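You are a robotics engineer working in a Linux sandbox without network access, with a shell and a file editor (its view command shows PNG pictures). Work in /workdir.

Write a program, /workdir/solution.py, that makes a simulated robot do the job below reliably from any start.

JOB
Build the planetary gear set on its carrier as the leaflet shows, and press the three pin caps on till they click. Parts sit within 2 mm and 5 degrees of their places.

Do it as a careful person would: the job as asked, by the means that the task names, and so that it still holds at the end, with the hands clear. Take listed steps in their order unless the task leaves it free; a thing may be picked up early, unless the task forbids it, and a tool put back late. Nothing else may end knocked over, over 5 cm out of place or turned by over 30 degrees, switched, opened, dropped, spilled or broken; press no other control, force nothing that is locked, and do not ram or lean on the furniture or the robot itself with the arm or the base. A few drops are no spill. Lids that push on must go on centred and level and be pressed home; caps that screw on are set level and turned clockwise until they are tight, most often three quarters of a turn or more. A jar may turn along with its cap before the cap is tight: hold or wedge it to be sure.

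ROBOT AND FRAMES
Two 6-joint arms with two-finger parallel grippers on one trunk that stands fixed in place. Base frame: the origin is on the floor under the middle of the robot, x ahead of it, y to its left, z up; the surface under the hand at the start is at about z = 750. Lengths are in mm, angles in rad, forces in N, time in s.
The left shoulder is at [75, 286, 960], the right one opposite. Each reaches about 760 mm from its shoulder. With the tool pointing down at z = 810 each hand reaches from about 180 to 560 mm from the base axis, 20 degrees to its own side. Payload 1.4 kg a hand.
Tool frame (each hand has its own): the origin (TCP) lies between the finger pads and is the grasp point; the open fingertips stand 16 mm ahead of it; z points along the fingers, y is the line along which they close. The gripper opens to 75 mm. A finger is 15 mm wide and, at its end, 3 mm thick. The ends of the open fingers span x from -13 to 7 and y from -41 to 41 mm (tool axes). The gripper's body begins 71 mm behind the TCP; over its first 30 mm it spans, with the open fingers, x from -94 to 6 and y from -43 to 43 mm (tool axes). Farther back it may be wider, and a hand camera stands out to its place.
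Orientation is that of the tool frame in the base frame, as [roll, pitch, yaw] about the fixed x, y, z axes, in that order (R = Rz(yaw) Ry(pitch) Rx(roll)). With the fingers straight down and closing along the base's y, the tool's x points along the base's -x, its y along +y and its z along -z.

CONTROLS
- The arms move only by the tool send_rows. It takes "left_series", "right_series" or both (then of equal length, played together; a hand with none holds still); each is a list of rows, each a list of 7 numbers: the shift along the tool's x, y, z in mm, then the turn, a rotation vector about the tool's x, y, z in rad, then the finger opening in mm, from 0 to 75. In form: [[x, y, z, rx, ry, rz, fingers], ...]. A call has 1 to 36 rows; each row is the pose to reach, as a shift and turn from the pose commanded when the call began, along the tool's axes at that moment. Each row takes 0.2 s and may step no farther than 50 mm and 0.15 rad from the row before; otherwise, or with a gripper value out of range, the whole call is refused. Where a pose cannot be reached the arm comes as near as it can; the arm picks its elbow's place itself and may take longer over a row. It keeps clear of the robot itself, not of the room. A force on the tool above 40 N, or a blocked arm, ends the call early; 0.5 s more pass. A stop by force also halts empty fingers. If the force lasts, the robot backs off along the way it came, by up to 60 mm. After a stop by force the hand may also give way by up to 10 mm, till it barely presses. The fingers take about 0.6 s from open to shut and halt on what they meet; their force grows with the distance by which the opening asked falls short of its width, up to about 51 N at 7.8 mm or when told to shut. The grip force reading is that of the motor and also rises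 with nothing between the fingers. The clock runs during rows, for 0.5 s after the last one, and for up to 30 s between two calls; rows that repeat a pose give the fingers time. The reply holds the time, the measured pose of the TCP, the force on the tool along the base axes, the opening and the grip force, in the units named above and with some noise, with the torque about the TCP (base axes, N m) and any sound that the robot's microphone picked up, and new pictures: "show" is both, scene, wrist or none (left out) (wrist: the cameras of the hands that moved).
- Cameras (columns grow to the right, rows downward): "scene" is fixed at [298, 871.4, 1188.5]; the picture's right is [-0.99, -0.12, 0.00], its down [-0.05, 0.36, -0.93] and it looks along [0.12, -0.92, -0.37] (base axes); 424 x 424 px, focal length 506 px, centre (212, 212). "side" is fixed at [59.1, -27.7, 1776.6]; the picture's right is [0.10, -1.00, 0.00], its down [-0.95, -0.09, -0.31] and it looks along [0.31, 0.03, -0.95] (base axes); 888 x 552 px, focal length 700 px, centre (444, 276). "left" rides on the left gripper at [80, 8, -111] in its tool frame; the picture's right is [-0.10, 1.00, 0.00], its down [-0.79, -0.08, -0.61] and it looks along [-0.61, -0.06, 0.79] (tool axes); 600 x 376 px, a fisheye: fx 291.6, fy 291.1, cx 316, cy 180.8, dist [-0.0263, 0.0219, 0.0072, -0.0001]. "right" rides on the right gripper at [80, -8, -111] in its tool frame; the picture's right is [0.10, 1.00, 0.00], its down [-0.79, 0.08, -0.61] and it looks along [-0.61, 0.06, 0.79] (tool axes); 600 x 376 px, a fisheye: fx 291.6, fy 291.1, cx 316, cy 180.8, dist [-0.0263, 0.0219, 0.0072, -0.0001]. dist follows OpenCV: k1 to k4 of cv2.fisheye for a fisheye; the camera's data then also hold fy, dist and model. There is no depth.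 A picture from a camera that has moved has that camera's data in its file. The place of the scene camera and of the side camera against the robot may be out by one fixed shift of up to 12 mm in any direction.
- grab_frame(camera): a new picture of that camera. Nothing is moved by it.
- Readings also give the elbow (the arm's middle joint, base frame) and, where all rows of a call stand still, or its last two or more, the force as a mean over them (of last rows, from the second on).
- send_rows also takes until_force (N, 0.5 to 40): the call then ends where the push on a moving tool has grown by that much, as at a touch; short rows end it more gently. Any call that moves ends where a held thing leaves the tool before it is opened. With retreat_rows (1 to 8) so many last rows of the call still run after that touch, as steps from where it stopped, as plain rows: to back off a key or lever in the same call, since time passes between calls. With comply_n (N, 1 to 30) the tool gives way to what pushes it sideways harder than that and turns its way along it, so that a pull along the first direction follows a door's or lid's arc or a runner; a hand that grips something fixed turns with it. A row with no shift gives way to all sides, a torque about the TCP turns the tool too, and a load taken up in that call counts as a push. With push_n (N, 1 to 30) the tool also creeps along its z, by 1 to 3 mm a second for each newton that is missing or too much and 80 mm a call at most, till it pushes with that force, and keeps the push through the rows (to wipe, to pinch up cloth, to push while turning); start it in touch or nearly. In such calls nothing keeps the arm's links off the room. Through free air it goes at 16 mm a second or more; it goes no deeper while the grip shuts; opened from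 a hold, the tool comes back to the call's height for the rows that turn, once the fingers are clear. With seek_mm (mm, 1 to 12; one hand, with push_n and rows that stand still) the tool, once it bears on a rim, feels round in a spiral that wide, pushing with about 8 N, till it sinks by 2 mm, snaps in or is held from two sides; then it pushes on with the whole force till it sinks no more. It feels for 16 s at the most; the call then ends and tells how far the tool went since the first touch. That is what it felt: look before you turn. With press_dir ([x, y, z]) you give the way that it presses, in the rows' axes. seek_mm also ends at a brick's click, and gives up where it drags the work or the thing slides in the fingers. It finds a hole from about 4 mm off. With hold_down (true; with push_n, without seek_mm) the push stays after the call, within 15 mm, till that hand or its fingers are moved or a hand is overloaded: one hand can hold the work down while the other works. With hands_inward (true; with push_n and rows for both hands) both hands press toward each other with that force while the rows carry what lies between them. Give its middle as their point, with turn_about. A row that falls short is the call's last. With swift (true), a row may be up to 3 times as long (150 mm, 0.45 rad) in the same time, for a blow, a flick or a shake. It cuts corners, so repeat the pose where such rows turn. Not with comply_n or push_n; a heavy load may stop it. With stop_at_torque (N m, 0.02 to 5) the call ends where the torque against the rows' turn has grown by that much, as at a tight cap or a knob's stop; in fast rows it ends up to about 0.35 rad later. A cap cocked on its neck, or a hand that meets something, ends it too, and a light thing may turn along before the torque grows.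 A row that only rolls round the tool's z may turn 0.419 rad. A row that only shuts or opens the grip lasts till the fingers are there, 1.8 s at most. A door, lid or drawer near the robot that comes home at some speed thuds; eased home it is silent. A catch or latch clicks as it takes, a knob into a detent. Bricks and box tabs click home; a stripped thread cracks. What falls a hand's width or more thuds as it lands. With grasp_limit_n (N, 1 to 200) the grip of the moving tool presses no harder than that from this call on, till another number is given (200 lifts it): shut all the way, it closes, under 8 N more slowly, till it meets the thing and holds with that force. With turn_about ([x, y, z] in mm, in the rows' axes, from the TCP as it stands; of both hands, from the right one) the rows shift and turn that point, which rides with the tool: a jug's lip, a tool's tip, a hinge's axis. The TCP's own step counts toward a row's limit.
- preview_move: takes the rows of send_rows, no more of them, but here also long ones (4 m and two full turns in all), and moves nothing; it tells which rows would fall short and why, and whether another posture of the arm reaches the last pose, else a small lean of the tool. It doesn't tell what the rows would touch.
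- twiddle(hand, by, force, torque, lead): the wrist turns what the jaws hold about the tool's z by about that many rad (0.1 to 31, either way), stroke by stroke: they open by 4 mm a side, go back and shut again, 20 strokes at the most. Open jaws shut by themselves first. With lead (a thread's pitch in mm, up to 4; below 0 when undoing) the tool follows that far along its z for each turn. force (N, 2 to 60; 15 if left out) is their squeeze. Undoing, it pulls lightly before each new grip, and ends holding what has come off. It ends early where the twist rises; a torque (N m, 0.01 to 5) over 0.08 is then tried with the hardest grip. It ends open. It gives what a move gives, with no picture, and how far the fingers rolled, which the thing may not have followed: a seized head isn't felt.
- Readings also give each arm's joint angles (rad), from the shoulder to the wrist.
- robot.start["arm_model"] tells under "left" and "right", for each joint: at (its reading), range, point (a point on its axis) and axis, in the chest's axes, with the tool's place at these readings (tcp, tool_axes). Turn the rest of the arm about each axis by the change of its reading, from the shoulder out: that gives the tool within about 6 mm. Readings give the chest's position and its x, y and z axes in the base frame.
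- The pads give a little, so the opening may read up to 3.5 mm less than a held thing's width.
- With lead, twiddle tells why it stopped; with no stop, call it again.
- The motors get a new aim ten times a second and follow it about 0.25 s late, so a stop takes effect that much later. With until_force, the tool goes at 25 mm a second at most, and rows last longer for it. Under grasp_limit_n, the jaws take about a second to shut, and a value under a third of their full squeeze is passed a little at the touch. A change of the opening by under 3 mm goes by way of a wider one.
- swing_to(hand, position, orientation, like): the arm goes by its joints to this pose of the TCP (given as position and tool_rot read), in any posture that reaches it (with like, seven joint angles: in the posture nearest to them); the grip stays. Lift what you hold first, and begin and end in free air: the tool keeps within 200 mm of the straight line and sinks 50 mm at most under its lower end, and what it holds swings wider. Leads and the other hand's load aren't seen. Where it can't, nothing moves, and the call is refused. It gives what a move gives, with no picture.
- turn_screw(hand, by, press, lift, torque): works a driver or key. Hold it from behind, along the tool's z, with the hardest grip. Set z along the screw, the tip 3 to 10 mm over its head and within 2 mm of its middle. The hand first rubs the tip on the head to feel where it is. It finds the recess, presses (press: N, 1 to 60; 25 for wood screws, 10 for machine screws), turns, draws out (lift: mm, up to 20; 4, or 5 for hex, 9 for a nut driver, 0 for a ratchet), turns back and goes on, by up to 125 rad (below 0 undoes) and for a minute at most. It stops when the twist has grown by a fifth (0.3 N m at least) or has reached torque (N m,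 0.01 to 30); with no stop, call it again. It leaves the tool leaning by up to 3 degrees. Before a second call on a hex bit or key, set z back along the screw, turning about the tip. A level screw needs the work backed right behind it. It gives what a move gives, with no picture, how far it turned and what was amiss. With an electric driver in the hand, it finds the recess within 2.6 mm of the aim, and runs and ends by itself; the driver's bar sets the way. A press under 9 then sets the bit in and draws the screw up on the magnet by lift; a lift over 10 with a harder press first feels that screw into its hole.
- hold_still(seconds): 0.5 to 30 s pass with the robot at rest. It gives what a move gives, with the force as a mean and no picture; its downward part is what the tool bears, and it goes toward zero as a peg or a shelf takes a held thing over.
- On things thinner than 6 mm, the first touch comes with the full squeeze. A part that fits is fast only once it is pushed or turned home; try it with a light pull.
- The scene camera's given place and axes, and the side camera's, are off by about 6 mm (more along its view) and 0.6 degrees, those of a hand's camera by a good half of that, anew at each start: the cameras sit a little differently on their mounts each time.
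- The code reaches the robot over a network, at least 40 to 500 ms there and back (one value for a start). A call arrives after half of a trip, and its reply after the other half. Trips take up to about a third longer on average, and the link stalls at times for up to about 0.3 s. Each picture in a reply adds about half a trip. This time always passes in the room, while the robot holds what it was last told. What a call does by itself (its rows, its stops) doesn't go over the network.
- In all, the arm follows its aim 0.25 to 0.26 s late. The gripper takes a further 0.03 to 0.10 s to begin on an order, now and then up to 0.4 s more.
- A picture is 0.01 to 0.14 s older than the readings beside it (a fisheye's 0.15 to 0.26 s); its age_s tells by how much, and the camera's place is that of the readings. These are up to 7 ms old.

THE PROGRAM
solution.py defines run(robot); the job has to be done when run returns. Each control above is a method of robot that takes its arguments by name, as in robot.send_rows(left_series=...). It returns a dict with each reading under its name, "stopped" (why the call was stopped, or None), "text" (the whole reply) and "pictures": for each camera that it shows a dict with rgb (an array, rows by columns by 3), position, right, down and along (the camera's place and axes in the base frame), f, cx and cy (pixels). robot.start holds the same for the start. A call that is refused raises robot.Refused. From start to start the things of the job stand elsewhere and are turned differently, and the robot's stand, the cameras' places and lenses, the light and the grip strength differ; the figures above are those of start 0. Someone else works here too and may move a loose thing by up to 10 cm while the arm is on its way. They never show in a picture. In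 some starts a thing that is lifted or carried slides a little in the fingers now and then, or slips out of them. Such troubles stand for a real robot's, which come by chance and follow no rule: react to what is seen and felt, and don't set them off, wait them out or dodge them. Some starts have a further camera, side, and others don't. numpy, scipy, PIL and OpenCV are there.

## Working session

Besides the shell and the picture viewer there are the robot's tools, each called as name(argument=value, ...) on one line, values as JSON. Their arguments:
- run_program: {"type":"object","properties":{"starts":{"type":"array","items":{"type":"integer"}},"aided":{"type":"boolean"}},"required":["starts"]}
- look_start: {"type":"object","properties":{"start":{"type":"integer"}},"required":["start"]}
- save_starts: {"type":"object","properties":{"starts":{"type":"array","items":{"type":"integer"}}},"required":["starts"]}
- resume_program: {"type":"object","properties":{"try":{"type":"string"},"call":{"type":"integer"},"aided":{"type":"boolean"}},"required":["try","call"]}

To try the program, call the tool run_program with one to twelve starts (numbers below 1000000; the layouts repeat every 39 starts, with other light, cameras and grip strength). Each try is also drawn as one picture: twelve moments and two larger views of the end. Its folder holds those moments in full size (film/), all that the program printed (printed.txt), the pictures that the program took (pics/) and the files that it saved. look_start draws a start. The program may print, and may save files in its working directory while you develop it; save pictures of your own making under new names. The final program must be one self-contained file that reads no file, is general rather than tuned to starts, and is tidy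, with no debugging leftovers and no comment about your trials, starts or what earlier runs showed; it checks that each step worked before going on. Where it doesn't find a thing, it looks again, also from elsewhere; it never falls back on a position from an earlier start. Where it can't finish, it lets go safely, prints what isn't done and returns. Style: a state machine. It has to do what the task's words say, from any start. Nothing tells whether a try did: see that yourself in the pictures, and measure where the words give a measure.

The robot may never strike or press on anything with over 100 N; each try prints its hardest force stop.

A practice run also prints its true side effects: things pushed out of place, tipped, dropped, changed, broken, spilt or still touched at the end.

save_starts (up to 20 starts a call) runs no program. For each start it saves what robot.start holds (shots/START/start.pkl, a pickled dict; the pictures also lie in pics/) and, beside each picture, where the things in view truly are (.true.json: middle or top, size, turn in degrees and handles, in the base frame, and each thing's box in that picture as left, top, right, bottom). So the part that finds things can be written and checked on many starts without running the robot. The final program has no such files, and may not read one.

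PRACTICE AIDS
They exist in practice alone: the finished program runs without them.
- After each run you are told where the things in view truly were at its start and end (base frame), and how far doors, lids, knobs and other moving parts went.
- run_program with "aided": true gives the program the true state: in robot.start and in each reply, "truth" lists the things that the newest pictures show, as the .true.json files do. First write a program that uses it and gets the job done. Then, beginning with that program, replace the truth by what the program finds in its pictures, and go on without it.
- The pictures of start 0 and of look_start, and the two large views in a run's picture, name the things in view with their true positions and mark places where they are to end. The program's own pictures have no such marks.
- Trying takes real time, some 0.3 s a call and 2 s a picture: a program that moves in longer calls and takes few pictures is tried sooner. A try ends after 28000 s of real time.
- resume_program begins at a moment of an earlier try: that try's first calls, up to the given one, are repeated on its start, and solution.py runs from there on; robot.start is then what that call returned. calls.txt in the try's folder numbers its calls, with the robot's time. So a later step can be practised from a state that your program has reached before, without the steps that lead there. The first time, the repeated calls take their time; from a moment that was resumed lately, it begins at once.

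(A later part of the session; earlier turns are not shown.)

```bash
cd /workdir; cat > /tmp/ov.py <<'E'
import json,glob,pickle,numpy as np
for s in range(39):
    th={}
    for f in glob.glob(f'shots/{s}/pics/*.true.json'):
        for t in json.load(open(f))['things']:
            th[(t['name'],tuple(t['centre']))]=t
    d=pickle.load(open(f'shots/{s}/start.pkl','rb'))
    print('START',s,list(d['pictures']),d['left_position'],d['right_position'],d['chest position'],len(th))
    by={}
    for (n,c),t in th.items(): by.setdefault(n,[]).append(t)
    for n in sorted(by): print('   ',n,[(tuple(int(x) for x in t['centre']),int(t['yaw']),t['tilt']) for t in by[n]],by[n][0]['size'],by[n][0]['foot_top_z'])
E
python3 /tmp/ov.py | head -330
```

```text
START 0 ['scene', 'right', 'left', 'side'] [263.9, 71.5, 986.5] [317.0, -233.6, 986.1] [-0.0, -0.1, 960.0] 16
    carrier spider [((247, 291, 758), 2, 0)] [71.0, 78.0, 16.0] [750.0, 766.0]
    needle bearing [((504, -131, 760), -38, 0), ((204, -126, 760), -5, 0), ((500, 2, 760), 76, 0)] [16.0, 16.0, 20.0] [750.0, 770.0]
    pin cap [((388, -160, 755), 136, 0), ((307, 70, 755), -159, 0), ((287, 125, 755), -6, 0)] [16.0, 16.0, 11.0] [750.0, 761.0]
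    pinion washer [((392, -83, 751), -99, 0), ((463, -180, 751), -120, 0), ((326, -234, 751), -86, 0)] [24.0, 24.0, 2.0] [750.0, 752.0]
    planet carrier [((395, 65, 786), -90, 0)] [116.0, 116.0, 57.0] [758.0, 815.0]
    planet pinion [((560, -246, 760), -79, 0), ((211, -218, 760), -166, 0), ((256, -78, 760), -106, 0)] [33.0, 33.0, 20.0] [750.0, 770.0]
    ring gear [((416, 252, 759), 133, 0)] [114.0, 114.0, 19.0] [750.0, 769.0]
    sun pinion [((239, 54, 773), -108, 0)] [40.0, 39.0, 46.0] [750.0, 796.0]
START 1 ['scene', 'right', 'left', 'side'] [289.5, 166.8, 987.0] [263.5, -75.0, 986.2] [-0.0, -0.0, 960.1] 16
    carrier spider [((377, 409, 758), -174, 0)] [71.0, 78.0, 16.0] [750.0, 766.0]
    needle bearing [((311, 65, 760), -35, 0), ((356, 38, 760), 22, 0), ((511, -136, 760), 100, 0)] [16.0, 16.0, 20.0] [750.0, 770.0]
    pin cap [((373, 148, 755), 6, 0), ((439, 80, 755), -22, 0), ((301, -77, 755), -168, 0)] [16.0, 16.0, 11.0] [750.0, 761.0]
    pinion washer [((380, 91, 751), -96, 0), ((474, 32, 751), -108, 0), ((371, -55, 751), -99, 0)] [24.0, 24.0, 2.0] [750.0, 752.0]
    planet carrier [((495, 165, 786), -90, 0)] [116.0, 116.0, 57.0] [758.0, 815.0]
    planet pinion [((611, 53, 760), -69, 0), ((517, -25, 760), -141, 0), ((351, 272, 760), -137, 0)] [33.0, 33.0, 20.0] [750.0, 770.0]
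    ring gear [((584, 465, 759), 71, 0)] [114.0, 114.0, 19.0] [750.0, 769.0]
    sun pinion [((617, 186, 773), 122, 0)] [40.0, 39.0, 46.0] [750.0, 796.0]
START 2 ['scene', 'right', 'left', 'side'] [309.6, 127.4, 986.0] [293.5, -159.6, 986.3] [0.0, 0.0, 960.1] 16
    carrier spider [((255, 313, 758), 146, 0)] [71.0, 78.0, 16.0] [750.0, 766.0]
    needle bearing [((242, 85, 760), 22, 0), ((392, -33, 760), 60, 0), ((381, -219, 760), -109, 0)] [16.0, 16.0, 20.0] [750.0, 770.0]
    pin cap [((229, 22, 755), 37, 0), ((405, -174, 755), 25, 0), ((265, -120, 755), -172, 0)] [16.0, 16.0, 11.0] [750.0, 761.0]
    pinion washer [((368, -79, 751), -80, 0), ((244, -40, 751), -100, 0), ((342, -145, 751), -91, 0)] [24.0, 24.0, 2.0] [750.0, 752.0]
    planet carrier [((395, 65, 786), -90, 0)] [116.0, 116.0, 57.0] [758.0, 815.0]
    planet pinion [((263, 141, 760), -129, 0), ((227, -205, 760), 82, 0), ((522, 52, 760), 84, 0)] [33.0, 33.0, 20.0] [750.0, 770.0]
    ring gear [((446, 236, 759), 97, 0)] [114.0, 114.0, 19.0] [750.0, 769.0]
    sun pinion [((516, 118, 773), -41, 0)] [40.0, 39.0, 46.0] [750.0, 796.0]
START 3 ['scene', 'right', 'left', 'side'] [287.1, 167.7, 1007.5] [277.7, -439.1, 984.1] [-0.1, -0.0, 960.1] 16
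    carrier spider [((289, 295, 758), 116, 0)] [71.0, 78.0, 16.0] [750.0, 766.0]
    needle bearing [((262, 198, 760), 75, 0), ((351, 127, 760), -10, 0), ((270, -267, 760), 97, 0)] [16.0, 16.0, 20.0] [750.0, 770.0]
    pin cap [((379, 179, 755), 160, 0), ((557, -59, 755), 15, 0), ((328, -105, 755), 22, 0)] [16.0, 16.0, 11.0] [750.0, 761.0]
    pinion washer [((348, 1, 751), -83, 0), ((313, -58, 751), -68, 0), ((445, -141, 751), -57, 0)] [24.0, 24.0, 2.0] [750.0, 752.0]
    planet pinion [((246, -102, 760), 61, 0), ((515, -195, 760), 125, 0), ((466, -55, 760), -37, 0)] [33.0, 33.0, 20.0] [750.0, 770.0]
    red plug [((310, -412, 758), 0, 90)] [18.0, 16.0, 46.0] [750.0, 766.0]
    ring gear [((501, 242, 759), -97, 0)] [114.0, 114.0, 19.0] [750.0, 769.0]
    sun pinion [((313, 187, 773), -14, 0)] [40.0, 39.0, 46.0] [750.0, 796.0]
START 4 ['scene', 'right', 'left', 'side'] [270.8, 38.0, 986.6] [329.8, -255.7, 986.1] [0.0, 0.0, 960.1] 16
    carrier spider [((335, 301, 758), 21, 0)] [71.0, 78.0, 16.0] [750.0, 766.0]
    needle bearing [((346, 141, 760), -80, 0), ((449, -299, 760), 89, 0), ((315, 25, 760), 89, 0)] [16.0, 16.0, 20.0] [750.0, 770.0]
    pin cap [((458, -88, 755), 67, 0), ((335, 210, 755), 172, 0), ((469, -161, 755), -82, 0)] [16.0, 16.0, 11.0] [750.0, 761.0]
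    pinion washer [((265, -14, 751), -51, 0), ((420, -188, 751), -92, 0), ((321, -148, 751), -78, 0)] [24.0, 24.0, 2.0] [750.0, 752.0]
    planet carrier [((445, 65, 786), -90, 0)] [116.0, 116.0, 57.0] [758.0, 815.0]
    planet pinion [((259, -277, 760), -154, 0), ((515, -235, 760), -177, 0), ((578, 4, 760), -112, 0)] [33.0, 33.0, 20.0] [750.0, 770.0]
    ring gear [((538, 248, 759), 0, 0)] [114.0, 114.0, 19.0] [750.0, 769.0]
    sun pinion [((270, -74, 773), 127, 0)] [40.0, 39.0, 46.0] [750.0, 796.0]
START 5 ['scene', 'right', 'left', 'side'] [303.9, 137.3, 986.3] [271.4, -454.1, 984.7] [0.1, -0.1, 960.1] 16
    carrier spider [((282, 313, 758), -174, 0)] [71.0, 78.0, 16.0] [750.0, 766.0]
    needle bearing [((491, -112, 760), 8, 0), ((229, -86, 760), 104, 0), ((478, -284, 760), 11, 0)] [16.0, 16.0, 20.0] [750.0, 770.0]
    pin cap [((190, 85, 755), -114, 0), ((399, -57, 755), -139, 0), ((510, -172, 755), -1, 0)] [16.0, 16.0, 11.0] [750.0, 761.0]
    pinion washer [((290, 1, 751), -72, 0), ((449, -116, 751), -102, 0), ((225, -170, 751), -73, 0)] [24.0, 24.0, 2.0] [750.0, 752.0]
    planet pinion [((534, -33, 760), 99, 0), ((471, -46, 760), 52, 0), ((388, -138, 760), 51, 0)] [33.0, 33.0, 20.0] [750.0, 770.0]
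    red plug [((260, -412, 758), 0, 90)] [18.0, 16.0, 46.0] [750.0, 766.0]
    ring gear [((452, 239, 759), 168, 0)] [114.0, 114.0, 19.0] [750.0, 769.0]
    sun pinion [((245, 222, 773), 71, 0)] [40.0, 39.0, 46.0] [750.0, 796.0]
START 6 ['scene', 'right', 'left', 'side'] [268.8, 51.5, 986.8] [328.3, -218.0, 986.2] [0.1, -0.1, 960.1] 16
    carrier spider [((319, -14, 758), -118, 0)] [71.0, 78.0, 16.0] [750.0, 766.0]
    needle bearing [((238, 40, 760), 97, 0), ((353, 138, 760), 47, 0), ((454, -73, 760), 62, 0)] [16.0, 16.0, 20.0] [750.0, 770.0]
    pin cap [((564, -99, 755), 148, 0), ((257, -190, 755), -76, 0), ((567, -251, 755), -100, 0)] [16.0, 16.0, 11.0] [750.0, 761.0]
    pinion washer [((488, -117, 751), -74, 0), ((312, -197, 751), -83, 0), ((410, -229, 751), -85, 0)] [24.0, 24.0, 2.0] [750.0, 752.0]
    planet carrier [((445, 15, 786), -90, 0)] [116.0, 116.0, 57.0] [758.0, 815.0]
    planet pinion [((436, -169, 760), -110, 0), ((431, 125, 760), -2, 0), ((508, -183, 760), 104, 0)] [33.0, 33.0, 20.0] [750.0, 770.0]
    ring gear [((410, 250, 759), 171, 0)] [114.0, 114.0, 19.0] [750.0, 769.0]
    sun pinion [((528, 167, 773), 95, 0)] [40.0, 39.0, 46.0] [750.0, 796.0]
START 7 ['scene', 'right', 'left', 'side'] [310.4, 243.3, 1024.1] [270.6, -38.6, 985.9] [-0.1, -0.1, 960.1] 16
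    carrier spider [((351, 425, 758), -140, 0)] [71.0, 78.0, 16.0] [750.0, 766.0]
    needle bearing [((425, 76, 760), -13, 0), ((555, 135, 760), -67, 0), ((535, 82, 760), -169, 0)] [16.0, 16.0, 20.0] [750.0, 770.0]
    pin cap [((583, 277, 755), -33, 0), ((309, 9, 755), 52, 0), ((332, 60, 755), -18, 0)] [16.0, 16.0, 11.0] [750.0, 761.0]
    pinion washer [((277, 110, 751), -86, 0), ((473, 69, 751), -93, 0), ((422, -132, 751), -51, 0)] [24.0, 24.0, 2.0] [750.0, 752.0]
    planet carrier [((445, 165, 786), -90, 0)] [116.0, 116.0, 57.0] [758.0, 815.0]
    planet pinion [((483, 282, 760), -46, 0), ((451, -26, 760), -21, 0), ((580, 34, 760), 61, 0)] [33.0, 33.0, 20.0] [750.0, 770.0]
    ring gear [((529, 451, 759), -17, 0)] [114.0, 114.0, 19.0] [750.0, 769.0]
    sun pinion [((335, 328, 773), 72, 0)] [40.0, 39.0, 46.0] [750.0, 796.0]
START 8 ['scene', 'right', 'left', 'side'] [264.3, 75.2, 986.3] [298.7, -141.7, 986.3] [0.1, 0.1, 960.0] 16
    carrier spider [((329, 342, 758), 89, 0)] [71.0, 78.0, 16.0] [750.0, 766.0]
    needle bearing [((481, -56, 760), -97, 0), ((645, -169, 760), -81, 0), ((317, -207, 760), -77, 0)] [16.0, 16.0, 20.0] [750.0, 770.0]
    pin cap [((592, 37, 755), 45, 0), ((369, -158, 755), -28, 0), ((612, -266, 755), 177, 0)] [16.0, 16.0, 11.0] [750.0, 761.0]
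    pinion washer [((469, -116, 751), -82, 0), ((517, -69, 751), -89, 0), ((494, -163, 751), -103, 0)] [24.0, 24.0, 2.0] [750.0, 752.0]
    planet carrier [((495, 65, 786), -90, 0)] [116.0, 116.0, 57.0] [758.0, 815.0]
    planet pinion [((357, -92, 760), -10, 0), ((615, 106, 760), -28, 0), ((346, 8, 760), -118, 0)] [33.0, 33.0, 20.0] [750.0, 770.0]
    ring gear [((463, 248, 759), 21, 0)] [114.0, 114.0, 19.0] [750.0, 769.0]
    sun pinion [((340, 78, 773), -103, 0)] [40.0, 39.0, 46.0] [750.0, 796.0]
START 9 ['scene', 'right', 'left', 'side'] [292.4, 161.4, 986.2] [273.7, -445.8, 1012.8] [-0.1, 0.2, 960.1] 16
    carrier spider [((330, 132, 758), -117, 0)] [71.0, 78.0, 16.0] [750.0, 766.0]
    needle bearing [((456, -182, 760), 75, 0), ((581, 182, 760), 135, 0), ((398, -241, 760), 101, 0)] [16.0, 16.0, 20.0] [750.0, 770.0]
    pin cap [((468, -23, 755), -112, 0), ((636, 111, 755), 146, 0), ((378, 40, 755), 52, 0)] [16.0, 16.0, 11.0] [750.0, 761.0]
    pinion washer [((347, -11, 751), -115, 0), ((443, -100, 751), -85, 0), ((520, -158, 751), -104, 0)] [24.0, 24.0, 2.0] [750.0, 752.0]
    planet pinion [((494, -91, 760), 112, 0), ((351, -92, 760), -62, 0), ((550, -30, 760), 76, 0)] [33.0, 33.0, 20.0] [750.0, 770.0]
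    red plug [((360, -362, 758), 0, 90)] [18.0, 16.0, 46.0] [750.0, 766.0]
    ring gear [((501, 319, 759), 13, 0)] [114.0, 114.0, 19.0] [750.0, 769.0]
    sun pinion [((347, 383, 773), 98, 0)] [40.0, 39.0, 46.0] [750.0, 796.0]
START 10 ['scene', 'right', 'left', 'side'] [290.4, 161.9, 986.1] [286.2, -427.2, 985.5] [0.0, -0.1, 960.0] 16
    carrier spider [((263, 58, 758), 28, 0)] [71.0, 78.0, 16.0] [750.0, 766.0]
    needle bearing [((504, 301, 760), -79, 0), ((280, -188, 760), 27, 0), ((457, -52, 760), 178, 0)] [16.0, 16.0, 20.0] [750.0, 770.0]
    pin cap [((580, 253, 755), -175, 0), ((300, 209, 755), -25, 0), ((457, -135, 755), -125, 0)] [16.0, 16.0, 11.0] [750.0, 761.0]
    pinion washer [((477, -1, 751), -97, 0), ((373, -15, 762), -91, 0), ((508, -73, 751), -127, 0)] [24.0, 24.0, 2.0] [750.0, 752.0]
    planet pinion [((247, -34, 760), 84, 0), ((249, -130, 760), -160, 0), ((524, 66, 760), -70, 0)] [33.0, 33.0, 20.0] [750.0, 770.0]
    red plug [((310, -312, 758), 0, 90)] [18.0, 16.0, 46.0] [750.0, 766.0]
    ring gear [((394, 400, 759), -4, 0)] [114.0, 114.0, 19.0] [750.0, 769.0]
    sun pinion [((587, 164, 773), 157, 0)] [40.0, 39.0, 46.0] [750.0, 796.0]
START 11 ['scene', 'right', 'left', 'side'] [266.8, 62.5, 986.5] [335.3, -207.8, 986.2] [0.0, 0.1, 959.8] 16
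    carrier spider [((458, 248, 758), -143, 0)] [71.0, 78.0, 16.0] [750.0, 766.0]
    needle bearing [((453, 122, 760), 51, 0), ((255, -235, 760), 18, 0), ((588, -151, 760), -96, 0)] [16.0, 16.0, 20.0] [750.0, 770.0]
    pin cap [((277, -169, 755), -154, 0), ((230, -133, 755), 63, 0), ((488, -153, 755), -84, 0)] [16.0, 16.0, 11.0] [750.0, 761.0]
    pinion washer [((431, -95, 751), -60, 0), ((406, -158, 751), -85, 0), ((306, -283, 751), -104, 0)] [24.0, 24.0, 2.0] [750.0, 752.0]
    planet carrier [((395, 15, 786), -90, 0)] [116.0, 116.0, 57.0] [758.0, 815.0]
    planet pinion [((501, 27, 760), -2, 0), ((471, -202, 760), -151, 0), ((387, -248, 760), -170, 0)] [33.0, 33.0, 20.0] [750.0, 770.0]
    ring gear [((241, 6, 759), 30, 0)] [114.0, 114.0, 19.0] [750.0, 769.0]
    sun pinion [((298, 291, 773), 1, 0)] [40.0, 39.0, 46.0] [750.0, 796.0]
START 12 ['scene', 'right', 'left', 'side'] [270.2, 40.0, 987.2] [291.0, -164.5, 1017.2] [0.0, -0.1, 960.0] 16
    carrier spider [((362, 107, 758), 149, 0)] [71.0, 78.0, 16.0] [750.0, 766.0]
    needle bearing [((477, -158, 760), -23, 0), ((398, -40, 760), -52, 0), ((321, -187, 760), 124, 0)] [16.0, 16.0, 20.0] [750.0, 770.0]
    pin cap [((720, -206, 755), 33, 0), ((637, -167, 755), 15, 0), ((616, -246, 755), -11, 0)] [16.0, 16.0, 11.0] [750.0, 761.0]
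    pinion washer [((428, -91, 756), -90, 28), ((519, -213, 751), -111, 0), ((381, -227, 751), -105, 0)] [24.0, 24.0, 2.0] [750.0, 763.0]
    planet carrier [((495, 15, 786), -90, 0)] [116.0, 116.0, 57.0] [758.0, 815.0]
    planet pinion [((514, -106, 760), 28, 0), ((312, -48, 760), -80, 0), ((289, -136, 760), -173, 0)] [33.0, 33.0, 20.0] [750.0, 770.0]
    ring gear [((550, 180, 759), -20, 0)] [114.0, 114.0, 19.0] [750.0, 769.0]
    sun pinion [((342, 237, 773), 69, 0)] [40.0, 39.0, 46.0] [750.0, 796.0]
START 13 ['scene', 'right', 'left', 'side'] [272.3, -0.6, 986.9] [334.0, -357.1, 986.5] [-0.0, 0.0, 959.9] 16
    carrier spider [((327, 247, 758), 104, 0)] [71.0, 78.0, 16.0] [750.0, 766.0]
    needle bearing [((323, 75, 760), -88, 0), ((336, -121, 760), -2, 0), ((499, -174, 760), -120, 0)] [16.0, 16.0, 20.0] [750.0, 770.0]
    pin cap [((305, -256, 755), 57, 0), ((444, -156, 755), 62, 0), ((577, -146, 755), 62, 0)] [16.0, 16.0, 11.0] [750.0, 761.0]
    pinion washer [((375, -158, 762), -100, 0), ((440, -283, 751), -90, 0), ((264, -213, 751), -128, 0)] [24.0, 24.0, 2.0] [761.0, 763.0]
    planet carrier [((445, -35, 786), -90, 0)] [116.0, 116.0, 57.0] [758.0, 815.0]
    planet pinion [((437, -355, 760), 79, 0), ((252, -343, 760), -152, 0), ((564, 32, 760), -60, 0)] [33.0, 33.0, 20.0] [750.0, 770.0]
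    ring gear [((465, 144, 759), 15, 0)] [114.0, 114.0, 19.0] [750.0, 769.0]
    sun pinion [((267, 81, 773), 70, 0)] [40.0, 39.0, 46.0] [750.0, 796.0]
START 14 ['scene', 'right', 'left', 'side'] [255.2, 96.9, 1019.8] [301.8, -148.4, 988.8] [0.1, -0.1, 959.9] 16
    carrier spider [((233, 386, 758), 150, 0)] [71.0, 78.0, 16.0] [750.0, 766.0]
    needle bearing [((401, 269, 760), -18, 0), ((340, -256, 760), -177, 0), ((446, 2, 760), -108, 0)] [16.0, 16.0, 20.0] [750.0, 770.0]
    pin cap [((278, 126, 755), 136, 0), ((269, -33, 755), 67, 0), ((184, -31, 755), -172, 0)] [16.0, 16.0, 11.0] [750.0, 761.0]
    pinion washer [((227, 4, 751), -106, 0), ((427, -132, 751), -97, 0), ((366, -171, 751), -63, 0)] [24.0, 24.0, 2.0] [750.0, 752.0]
    planet carrier [((395, 115, 786), -90, 0)] [116.0, 116.0, 57.0] [758.0, 815.0]
    planet pinion [((283, -238, 760), 18, 0), ((441, -75, 760), -100, 0), ((451, -243, 760), 143, 0)] [33.0, 33.0, 20.0] [750.0, 770.0]
    ring gear [((479, 367, 759), -88, 0)] [114.0, 114.0, 19.0] [750.0, 769.0]
    sun pinion [((271, 64, 773), 57, 0)] [40.0, 39.0, 46.0] [750.0, 796.0]
START 15 ['scene', 'right', 'left', 'side'] [301.8, 253.7, 985.8] [289.1, -417.3, 984.5] [0.1, 0.1, 960.0] 16
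    carrier spider [((299, 329, 758), 153, 0)] [71.0, 78.0, 16.0] [750.0, 766.0]
    needle bearing [((592, 85, 760), -171, 0), ((264, -107, 760), 7, 0), ((441, -103, 760), 134, 0)] [16.0, 16.0, 20.0] [750.0, 770.0]
    pin cap [((234, 150, 755), -4, 0), ((322, -7, 755), -138, 0), ((617, -163, 755), 101, 0)] [16.0, 16.0, 11.0] [750.0, 761.0]
    pinion washer [((405, -3, 751), -116, 0), ((352, 40, 751), -121, 0), ((416, -59, 751), -100, 0)] [24.0, 24.0, 2.0] [750.0, 752.0]
    planet pinion [((551, -1, 760), 164, 0), ((307, 99, 760), -170, 0), ((255, 28, 760), -145, 0)] [33.0, 33.0, 20.0] [750.0, 770.0]
< truncated lines 142-192 >
...9, 0), ((519, -90, 760), -57, 0), ((472, -173, 760), 4, 0)] [16.0, 16.0, 20.0] [750.0, 770.0]
    pin cap [((568, -146, 755), -19, 0), ((490, -239, 755), -85, 0), ((430, -244, 755), -115, 0)] [16.0, 16.0, 11.0] [750.0, 761.0]
    pinion washer [((459, -131, 751), -94, 0), ((382, -107, 760), -96, 52), ((282, -131, 751), -58, 0)] [24.0, 24.0, 2.0] [750.0, 752.0]
    planet carrier [((445, 15, 786), -90, 0)] [116.0, 116.0, 57.0] [758.0, 815.0]
    planet pinion [((455, -329, 760), -9, 0), ((347, 113, 760), 61, 0), ((624, -247, 760), 87, 0)] [33.0, 33.0, 20.0] [750.0, 770.0]
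    ring gear [((438, 237, 759), 97, 0)] [114.0, 114.0, 19.0] [750.0, 769.0]
    sun pinion [((282, -45, 773), 37, 0)] [40.0, 39.0, 46.0] [750.0, 796.0]
START 22 ['scene', 'right', 'left', 'side'] [292.6, 161.7, 986.6] [287.5, -426.2, 983.8] [-0.1, 0.1, 959.9] 16
    carrier spider [((302, 223, 758), 103, 0)] [71.0, 78.0, 16.0] [750.0, 766.0]
    needle bearing [((274, -149, 760), 70, 0), ((575, -119, 760), -26, 0), ((472, -188, 760), -1, 0)] [16.0, 16.0, 20.0] [750.0, 770.0]
    pin cap [((541, 162, 755), 22, 0), ((307, -1, 755), 131, 0), ((413, -5, 755), 28, 0)] [16.0, 16.0, 11.0] [750.0, 761.0]
    pinion washer [((492, 19, 751), -110, 0), ((454, -47, 751), -84, 0), ((442, -121, 751), -112, 0)] [24.0, 24.0, 2.0] [750.0, 752.0]
    planet pinion [((333, 134, 760), 42, 0), ((326, -86, 760), 180, 0), ((303, -222, 760), -139, 0)] [33.0, 33.0, 20.0] [750.0, 770.0]
    red plug [((310, -362, 758), 0, 90)] [18.0, 16.0, 46.0] [750.0, 766.0]
    ring gear [((504, 324, 759), -33, 0)] [114.0, 114.0, 19.0] [750.0, 769.0]
    sun pinion [((299, 334, 773), 99, 0)] [40.0, 39.0, 46.0] [750.0, 796.0]
START 23 ['scene', 'right', 'left', 'side'] [272.6, 19.2, 986.8] [298.4, -257.3, 986.2] [-0.2, -0.1, 959.7] 16
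    carrier spider [((290, 66, 758), -36, 0)] [71.0, 78.0, 16.0] [750.0, 766.0]
    needle bearing [((299, -311, 760), 106, 0), ((459, -347, 760), 85, 0), ((289, -158, 760), -117, 0)] [16.0, 16.0, 20.0] [750.0, 770.0]
    pin cap [((523, -381, 755), -96, 0), ((240, -240, 755), -80, 0), ((484, -130, 755), 133, 0)] [16.0, 16.0, 11.0] [750.0, 761.0]
    pinion washer [((340, -52, 751), -63, 0), ((336, -111, 751), -96, 0), ((337, -164, 751), -83, 0)] [24.0, 24.0, 2.0] [750.0, 752.0]
    planet carrier [((445, 15, 786), -90, 0)] [116.0, 116.0, 57.0] [758.0, 815.0]
    planet pinion [((529, -194, 760), 74, 0), ((543, -129, 760), 103, 0), ((424, -203, 760), 79, 0)] [33.0, 33.0, 20.0] [750.0, 770.0]
    ring gear [((510, 205, 759), -133, 0)] [114.0, 114.0, 19.0] [750.0, 769.0]
    sun pinion [((281, -90, 773), -152, 0)] [40.0, 39.0, 46.0] [750.0, 796.0]
START 24 ['scene', 'right', 'left', 'side'] [331.2, 266.9, 1012.2] [294.1, -414.3, 1018.9] [0.1, -0.1, 960.1] 16
    carrier spider [((336, 359, 758), 132, 0)] [71.0, 78.0, 16.0] [750.0, 766.0]
    needle bearing [((328, 106, 760), 7, 0), ((603, 277, 760), 104, 0), ((606, 130, 760), 39, 0)] [16.0, 16.0, 20.0] [750.0, 770.0]
    pin cap [((320, 217, 755), -16, 0), ((278, -141, 755), 132, 0), ((418, -142, 755), -57, 0)] [16.0, 16.0, 11.0] [750.0, 761.0]
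    pinion washer [((272, 84, 751), -119, 0), ((326, -16, 751), -99, 0), ((375, -133, 751), -100, 0)] [24.0, 24.0, 2.0] [750.0, 752.0]
    planet carrier [((445, 165, 786), -90, 0)] [116.0, 116.0, 57.0] [758.0, 815.0]
    planet pinion [((452, -51, 760), 130, 0), ((447, 61, 760), -164, 0), ((268, -43, 760), -166, 0)] [33.0, 33.0, 20.0] [750.0, 770.0]
    ring gear [((486, 381, 759), 30, 0)] [114.0, 114.0, 19.0] [750.0, 769.0]
    sun pinion [((275, 139, 773), 11, 0)] [40.0, 39.0, 46.0] [750.0, 796.0]
START 25 ['scene', 'right', 'left', 'side'] [313.4, 114.6, 986.6] [296.5, -156.1, 1025.9] [0.1, 0.2, 959.9] 16
    carrier spider [((306, 31, 758), -28, 0)] [71.0, 78.0, 16.0] [750.0, 766.0]
    needle bearing [((289, 138, 760), 9, 0), ((588, 78, 760), -112, 0), ((301, -203, 760), 9, 0)] [16.0, 16.0, 20.0] [750.0, 770.0]
    pin cap [((582, -83, 755), -129, 0), ((292, -86, 755), -82, 0), ((248, -99, 755), 37, 0)] [16.0, 16.0, 11.0] [750.0, 761.0]
    pinion washer [((444, -78, 751), -115, 0), ((319, -127, 751), -67, 0), ((470, -231, 751), -89, 0)] [24.0, 24.0, 2.0] [750.0, 752.0]
    planet carrier [((445, 65, 786), -90, 0)] [116.0, 116.0, 57.0] [758.0, 815.0]
    planet pinion [((532, -166, 760), 37, 0), ((508, -71, 760), -4, 0), ((636, -171, 760), -18, 0)] [33.0, 33.0, 20.0] [750.0, 770.0]
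    ring gear [((432, 221, 759), -165, 0)] [114.0, 114.0, 19.0] [750.0, 769.0]
    sun pinion [((314, 194, 773), 132, 0)] [40.0, 39.0, 46.0] [750.0, 796.0]
START 26 ['scene', 'right', 'left', 'side'] [263.1, 71.5, 986.7] [305.5, -132.8, 986.0] [-0.1, -0.1, 960.1] 16
    carrier spider [((313, 352, 758), 121, 0)] [71.0, 78.0, 16.0] [750.0, 766.0]
    needle bearing [((517, -53, 760), 140, 0), ((330, 150, 760), 170, 0), ((462, -70, 760), -51, 0)] [16.0, 16.0, 20.0] [750.0, 770.0]
    pin cap [((312, -83, 755), 44, 0), ((271, 113, 755), 48, 0), ((715, -92, 755), -28, 0)] [16.0, 16.0, 11.0] [750.0, 761.0]
    pinion washer [((318, -40, 751), -100, 0), ((259, -60, 751), -66, 0), ((374, -176, 753), -61, 10)] [24.0, 24.0, 2.0] [750.0, 752.0]
    planet carrier [((445, 115, 786), -90, 0)] [116.0, 116.0, 57.0] [758.0, 815.0]
    planet pinion [((551, 32, 760), -89, 0), ((436, -12, 760), -96, 0), ((312, -175, 760), 164, 0)] [33.0, 33.0, 20.0] [750.0, 770.0]
    ring gear [((458, 307, 759), -87, 0)] [114.0, 114.0, 19.0] [750.0, 769.0]
    sun pinion [((264, 167, 773), 13, 0)] [40.0, 39.0, 46.0] [750.0, 796.0]
START 27 ['scene', 'right', 'left', 'side'] [269.9, 45.9, 986.8] [307.2, -246.3, 985.9] [-0.1, -0.2, 959.9] 16
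    carrier spider [((454, 313, 758), 117, 0)] [71.0, 78.0, 16.0] [750.0, 766.0]
    needle bearing [((488, -204, 760), -116, 0), ((472, -245, 760), 106, 0), ((583, -58, 760), 0, 0)] [16.0, 16.0, 20.0] [750.0, 770.0]
    pin cap [((648, 15, 755), -149, 0), ((643, -31, 755), -82, 0), ((526, -180, 755), -105, 0)] [16.0, 16.0, 11.0] [750.0, 761.0]
    pinion washer [((382, -139, 751), -63, 0), ((375, -80, 751), -126, 0), ((443, -288, 751), -76, 0)] [24.0, 24.0, 2.0] [750.0, 752.0]
    planet carrier [((495, 15, 786), -90, 0)] [116.0, 116.0, 57.0] [758.0, 815.0]
    planet pinion [((387, -315, 760), 81, 0), ((536, -303, 760), -172, 0), ((586, -183, 760), -28, 0)] [33.0, 33.0, 20.0] [750.0, 770.0]
    ring gear [((432, 168, 759), -160, 0)] [114.0, 114.0, 19.0] [750.0, 769.0]
    sun pinion [((313, 6, 773), -147, 0)] [40.0, 39.0, 46.0] [750.0, 796.0]
START 28 ['scene', 'right', 'left', 'side'] [311.3, 121.6, 986.4] [351.9, -227.7, 986.2] [-0.1, -0.1, 959.8] 16
    carrier spider [((327, 190, 758), 178, 0)] [71.0, 78.0, 16.0] [750.0, 766.0]
    needle bearing [((602, 99, 760), -126, 0), ((462, -184, 760), 104, 0), ((589, -180, 760), -133, 0)] [16.0, 16.0, 20.0] [750.0, 770.0]
    pin cap [((506, -287, 755), -51, 0), ((460, -314, 755), -56, 0), ((591, 6, 755), 67, 0)] [16.0, 16.0, 11.0] [750.0, 761.0]
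    pinion washer [((374, -21, 751), -112, 0), ((498, -69, 751), -104, 0), ((510, -232, 751), -115, 0)] [24.0, 24.0, 2.0] [750.0, 752.0]
    planet carrier [((495, 65, 786), -90, 0)] [116.0, 116.0, 57.0] [758.0, 815.0]
    planet pinion [((627, -60, 760), -168, 0), ((366, -189, 760), 171, 0), ((398, 52, 760), 126, 0)] [33.0, 33.0, 20.0] [750.0, 770.0]
    ring gear [((554, 233, 759), -63, 0)] [114.0, 114.0, 19.0] [750.0, 769.0]
    sun pinion [((379, 305, 773), -69, 0)] [40.0, 39.0, 46.0] [750.0, 796.0]
START 29 ['scene', 'right', 'left', 'side'] [272.0, -8.0, 987.6] [293.6, -262.8, 1029.5] [0.0, 0.1, 959.9] 16
    carrier spider [((194, 204, 758), 117, 0)] [71.0, 78.0, 16.0] [750.0, 766.0]
    needle bearing [((236, -71, 760), -66, 0), ((247, -121, 760), -23, 0), ((287, 68, 760), 64, 0)] [16.0, 16.0, 20.0] [750.0, 770.0]
    pin cap [((473, -251, 755), -145, 0), ((336, -213, 755), 33, 0), ((373, -306, 755), 37, 0)] [16.0, 16.0, 11.0] [750.0, 761.0]
    pinion washer [((349, -143, 751), -55, 0), ((200, -210, 751), -82, 0), ((397, -228, 751), -116, 0)] [24.0, 24.0, 2.0] [750.0, 752.0]
    planet carrier [((345, -35, 786), -90, 0)] [116.0, 116.0, 57.0] [758.0, 815.0]
    planet pinion [((434, -133, 760), 160, 0), ((346, -365, 760), -112, 0), ((210, -286, 760), 165, 0)] [33.0, 33.0, 20.0] [750.0, 770.0]
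    ring gear [((372, 207, 759), -114, 0)] [114.0, 114.0, 19.0] [750.0, 769.0]
    sun pinion [((485, 64, 773), -7, 0)] [40.0, 39.0, 46.0] [750.0, 796.0]
START 30 ['scene', 'right', 'left', 'side'] [311.1, 119.0, 986.3] [244.2, -124.3, 1032.7] [-0.0, 0.2, 960.1] 16
    carrier spider [((374, 200, 758), -12, 0)] [71.0, 78.0, 16.0] [750.0, 766.0]
    needle bearing [((546, -169, 760), -78, 0), ((300, 15, 760), 61, 0), ((328, -74, 760), 37, 0)] [16.0, 16.0, 20.0] [750.0, 770.0]
    pin cap [((329, -140, 755), 98, 0), ((503, -99, 755), 32, 0), ((580, -140, 755), 93, 0)] [16.0, 16.0, 11.0] [750.0, 761.0]
    pinion washer [((377, -73, 751), -75, 0), ((424, -97, 762), -94, 0), ((457, -215, 751), -91, 0)] [24.0, 24.0, 2.0] [750.0, 752.0]
    planet carrier [((495, 65, 786), -90, 0)] [116.0, 116.0, 57.0] [758.0, 815.0]
    planet pinion [((576, -81, 760), 168, 0), ((368, -281, 760), -33, 0), ((370, 41, 760), 149, 0)] [33.0, 33.0, 20.0] [750.0, 770.0]
    ring gear [((567, 245, 759), -67, 0)] [114.0, 114.0, 19.0] [750.0, 769.0]
    sun pinion [((392, 290, 773), -35, 0)] [40.0, 39.0, 46.0] [750.0, 796.0]
START 31 ['scene', 'right', 'left', 'side'] [287.8, 169.1, 1028.8] [280.9, -433.3, 984.9] [-0.1, -0.1, 960.1] 16
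    carrier spider [((334, 388, 758), -65, 0)] [71.0, 78.0, 16.0] [750.0, 766.0]
    needle bearing [((497, -19, 760), -49, 0), ((558, 75, 760), -4, 0), ((566, 141, 760), 77, 0)] [16.0, 16.0, 20.0] [750.0, 770.0]
    pin cap [((325, -32, 755), 145, 0), ((303, 8, 755), -163, 0), ((564, -117, 755), -116, 0)] [16.0, 16.0, 11.0] [750.0, 761.0]
    pinion washer [((433, 73, 751), -120, 0), ((451, -42, 751), -111, 0), ((388, -136, 751), -54, 0)] [24.0, 24.0, 2.0] [750.0, 752.0]
    planet pinion [((280, 77, 760), 36, 0), ((464, -100, 760), -49, 0), ((339, 172, 760), -145, 0)] [33.0, 33.0, 20.0] [750.0, 770.0]
    red plug [((310, -312, 758), 0, 90)] [18.0, 16.0, 46.0] [750.0, 766.0]
    ring gear [((520, 348, 759), -162, 0)] [114.0, 114.0, 19.0] [750.0, 769.0]
    sun pinion [((352, 296, 773), -102, 0)] [40.0, 39.0, 46.0] [750.0, 796.0]
START 32 ['scene', 'right', 'left', 'side'] [273.4, 443.8, 983.2] [290.3, -163.4, 986.3] [-0.0, -0.0, 960.0] 16
    carrier spider [((455, 259, 758), -1, 0)] [71.0, 78.0, 16.0] [750.0, 766.0]
    needle bearing [((665, 167, 760), -86, 0), ((671, 119, 760), -175, 0), ((628, -96, 760), -134, 0)] [16.0, 16.0, 20.0] [750.0, 770.0]
    pin cap [((554, -293, 755), -135, 0), ((433, -71, 755), 92, 0), ((433, -135, 755), 30, 0)] [16.0, 16.0, 11.0] [750.0, 761.0]
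    pinion washer [((534, -55, 751), -81, 0), ((344, -20, 751), -108, 0), ((493, -159, 751), -88, 0)] [24.0, 24.0, 2.0] [750.0, 752.0]
    planet pinion [((617, 221, 760), 126, 0), ((360, 65, 760), 46, 0), ((625, -206, 760), 46, 0)] [33.0, 33.0, 20.0] [750.0, 770.0]
    red plug [((410, -362, 758), 0, 90)] [18.0, 16.0, 46.0] [750.0, 766.0]
    ring gear [((630, 347, 759), -12, 0)] [114.0, 114.0, 19.0] [750.0, 769.0]
    sun pinion [((426, 172, 773), -175, 0)] [40.0, 39.0, 46.0] [750.0, 796.0]
START 33 ['scene', 'right', 'left', 'side'] [320.1, 232.1, 986.1] [286.1, -427.2, 985.5] [-0.0, -0.1, 959.9] 16
    carrier spider [((368, 85, 758), 161, 0)] [71.0, 78.0, 16.0] [750.0, 766.0]
    needle bearing [((583, 80, 760), -173, 0), ((370, -24, 760), -116, 0), ((567, 29, 760), -34, 0)] [16.0, 16.0, 20.0] [750.0, 770.0]
    pin cap [((366, 253, 755), -139, 0), ((599, -8, 755), 41, 0), ((525, -171, 755), 121, 0)] [16.0, 16.0, 11.0] [750.0, 761.0]
    pinion washer [((496, -13, 751), -113, 0), ((296, -11, 751), -58, 0), ((318, -141, 751), -60, 0)] [24.0, 24.0, 2.0] [750.0, 752.0]
    planet pinion [((554, -90, 760), 118, 0), ((321, -258, 760), 63, 0), ((660, -189, 760), -15, 0)] [33.0, 33.0, 20.0] [750.0, 770.0]
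    red plug [((360, -362, 758), 0, 90)] [18.0, 16.0, 46.0] [750.0, 766.0]
    ring gear [((475, 352, 759), 155, 0)] [114.0, 114.0, 19.0] [750.0, 769.0]
    sun pinion [((575, 221, 773), -162, 0)] [40.0, 39.0, 46.0] [750.0, 796.0]
START 34 ['scene', 'right', 'left', 'side'] [305.9, 135.1, 1016.8] [308.2, -128.5, 985.4] [-0.2, 0.0, 960.1] 16
    carrier spider [((388, 292, 758), 17, 0)] [71.0, 78.0, 16.0] [750.0, 766.0]
    needle bearing [((638, -122, 760), -112, 0), ((593, 189, 760), -61, 0), ((596, -77, 760), -179, 0)] [16.0, 16.0, 20.0] [750.0, 770.0]
    pin cap [((436, -202, 755), -148, 0), ((609, -12, 755), -22, 0), ((349, 39, 755), 84, 0)] [16.0, 16.0, 11.0] [750.0, 761.0]
    pinion washer [((325, 93, 751), -57, 0), ((300, -51, 751), -109, 0), ((538, -105, 751), -121, 0)] [24.0, 24.0, 2.0] [750.0, 752.0]
    planet carrier [((495, 115, 786), -90, 0)] [116.0, 116.0, 57.0] [758.0, 815.0]
    planet pinion [((392, 95, 760), -51, 0), ((338, -189, 760), -111, 0), ((518, 9, 760), 13, 0)] [33.0, 33.0, 20.0] [750.0, 770.0]
    ring gear [((526, 354, 759), -62, 0)] [114.0, 114.0, 19.0] [750.0, 769.0]
    sun pinion [((381, 165, 773), 176, 0)] [40.0, 39.0, 46.0] [750.0, 796.0]
START 35 ['scene', 'right', 'left', 'side'] [312.9, 111.4, 986.4] [291.9, -160.1, 986.5] [-0.0, 0.1, 960.0] 16
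    carrier spider [((325, 248, 758), 15, 0)] [71.0, 78.0, 16.0] [750.0, 766.0]
    needle bearing [((386, -5, 760), -120, 0), ((620, -10, 760), 33, 0), ((507, -117, 760), 40, 0)] [16.0, 16.0, 20.0] [750.0, 770.0]
    pin cap [((647, -56, 755), -35, 0), ((330, -172, 755), 158, 0), ((368, -132, 755), 24, 0)] [16.0, 16.0, 11.0] [750.0, 761.0]
    pinion washer [((383, -88, 751), -118, 0), ((492, -184, 751), -126, 0), ((492, -260, 751), -56, 0)] [24.0, 24.0, 2.0] [750.0, 752.0]
    planet carrier [((495, 15, 786), -90, 0)] [116.0, 116.0, 57.0] [758.0, 815.0]
    planet pinion [((406, 128, 760), -114, 0), ((343, -305, 760), 83, 0), ((346, -225, 760), -55, 0)] [33.0, 33.0, 20.0] [750.0, 770.0]
    ring gear [((571, 193, 759), 135, 0)] [114.0, 114.0, 19.0] [750.0, 769.0]
    sun pinion [((308, 84, 773), -9, 0)] [40.0, 39.0, 46.0] [750.0, 796.0]
START 36 ['scene', 'right', 'left', 'side'] [258.8, 89.8, 1015.7] [330.8, -215.9, 985.9] [0.0, 0.1, 960.0] 16
    carrier spider [((445, 275, 758), -55, 0)] [71.0, 78.0, 16.0] [750.0, 766.0]
    needle bearing [((300, -26, 760), -166, 0), ((309, -125, 760), -67, 0), ((387, -109, 760), -175, 0)] [16.0, 16.0, 20.0] [750.0, 770.0]
    pin cap [((490, -71, 755), -120, 0), ((328, 71, 755), 121, 0), ((343, -222, 755), -166, 0)] [16.0, 16.0, 11.0] [750.0, 761.0]
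    pinion washer [((341, -43, 751), -113, 0), ((494, -211, 751), -87, 0), ((331, -183, 751), -82, 0)] [24.0, 24.0, 2.0] [750.0, 752.0]
    planet pinion [((449, -304, 760), -162, 0), ((639, 58, 760), -137, 0), ((509, -123, 760), 177, 0)] [33.0, 33.0, 20.0] [750.0, 770.0]
```

View /workdir/shots/0/pics/000_side.png

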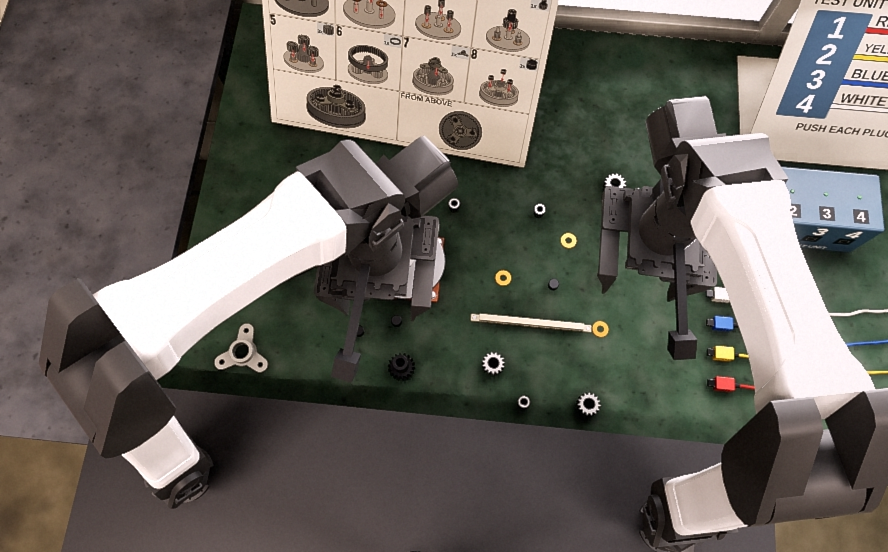

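```bash
cd /workdir; mkdir -p v; python3 -c "
import cv2,numpy as np
for k,ss in enumerate([(1,3,5,10),(12,13,21,26)]):
    im=[cv2.imread(f'shots/{s}/pics/000_side.png') for s in ss]
    print([i.shape for i in im])
    im=[cv2.resize(i,(888,552)) for i in im]
    cv2.imwrite(f'v/m{k}.png',np.vstack([np.hstack(im[:2]),np.hstack(im[2:])]))
im=[cv2.imread(f'shots/{s}/pics/000_scene.png') for s in range(12)]
print([i.shape for i in im])
im=[cv2.resize(i,(424,424)) for i in im]
cv2.imwrite('v/m2.png',np.vstack([np.hstack(im[i*4:i*4+4]) for i in range(3)]))
"
```

```text
[(552, 888, 3), (552, 888, 3), (552, 888, 3), (552, 888, 3)]
[(552, 888, 3), (552, 888, 3), (552, 888, 3), (552, 888, 3)]
[(424, 424, 3), (424, 424, 3), (424, 424, 3), (424, 424, 3), (424, 424, 3), (424, 424, 3), (424, 424, 3), (424, 424, 3), (424, 424, 3), (424, 424, 3), (424, 424, 3), (424, 424, 3)]
```

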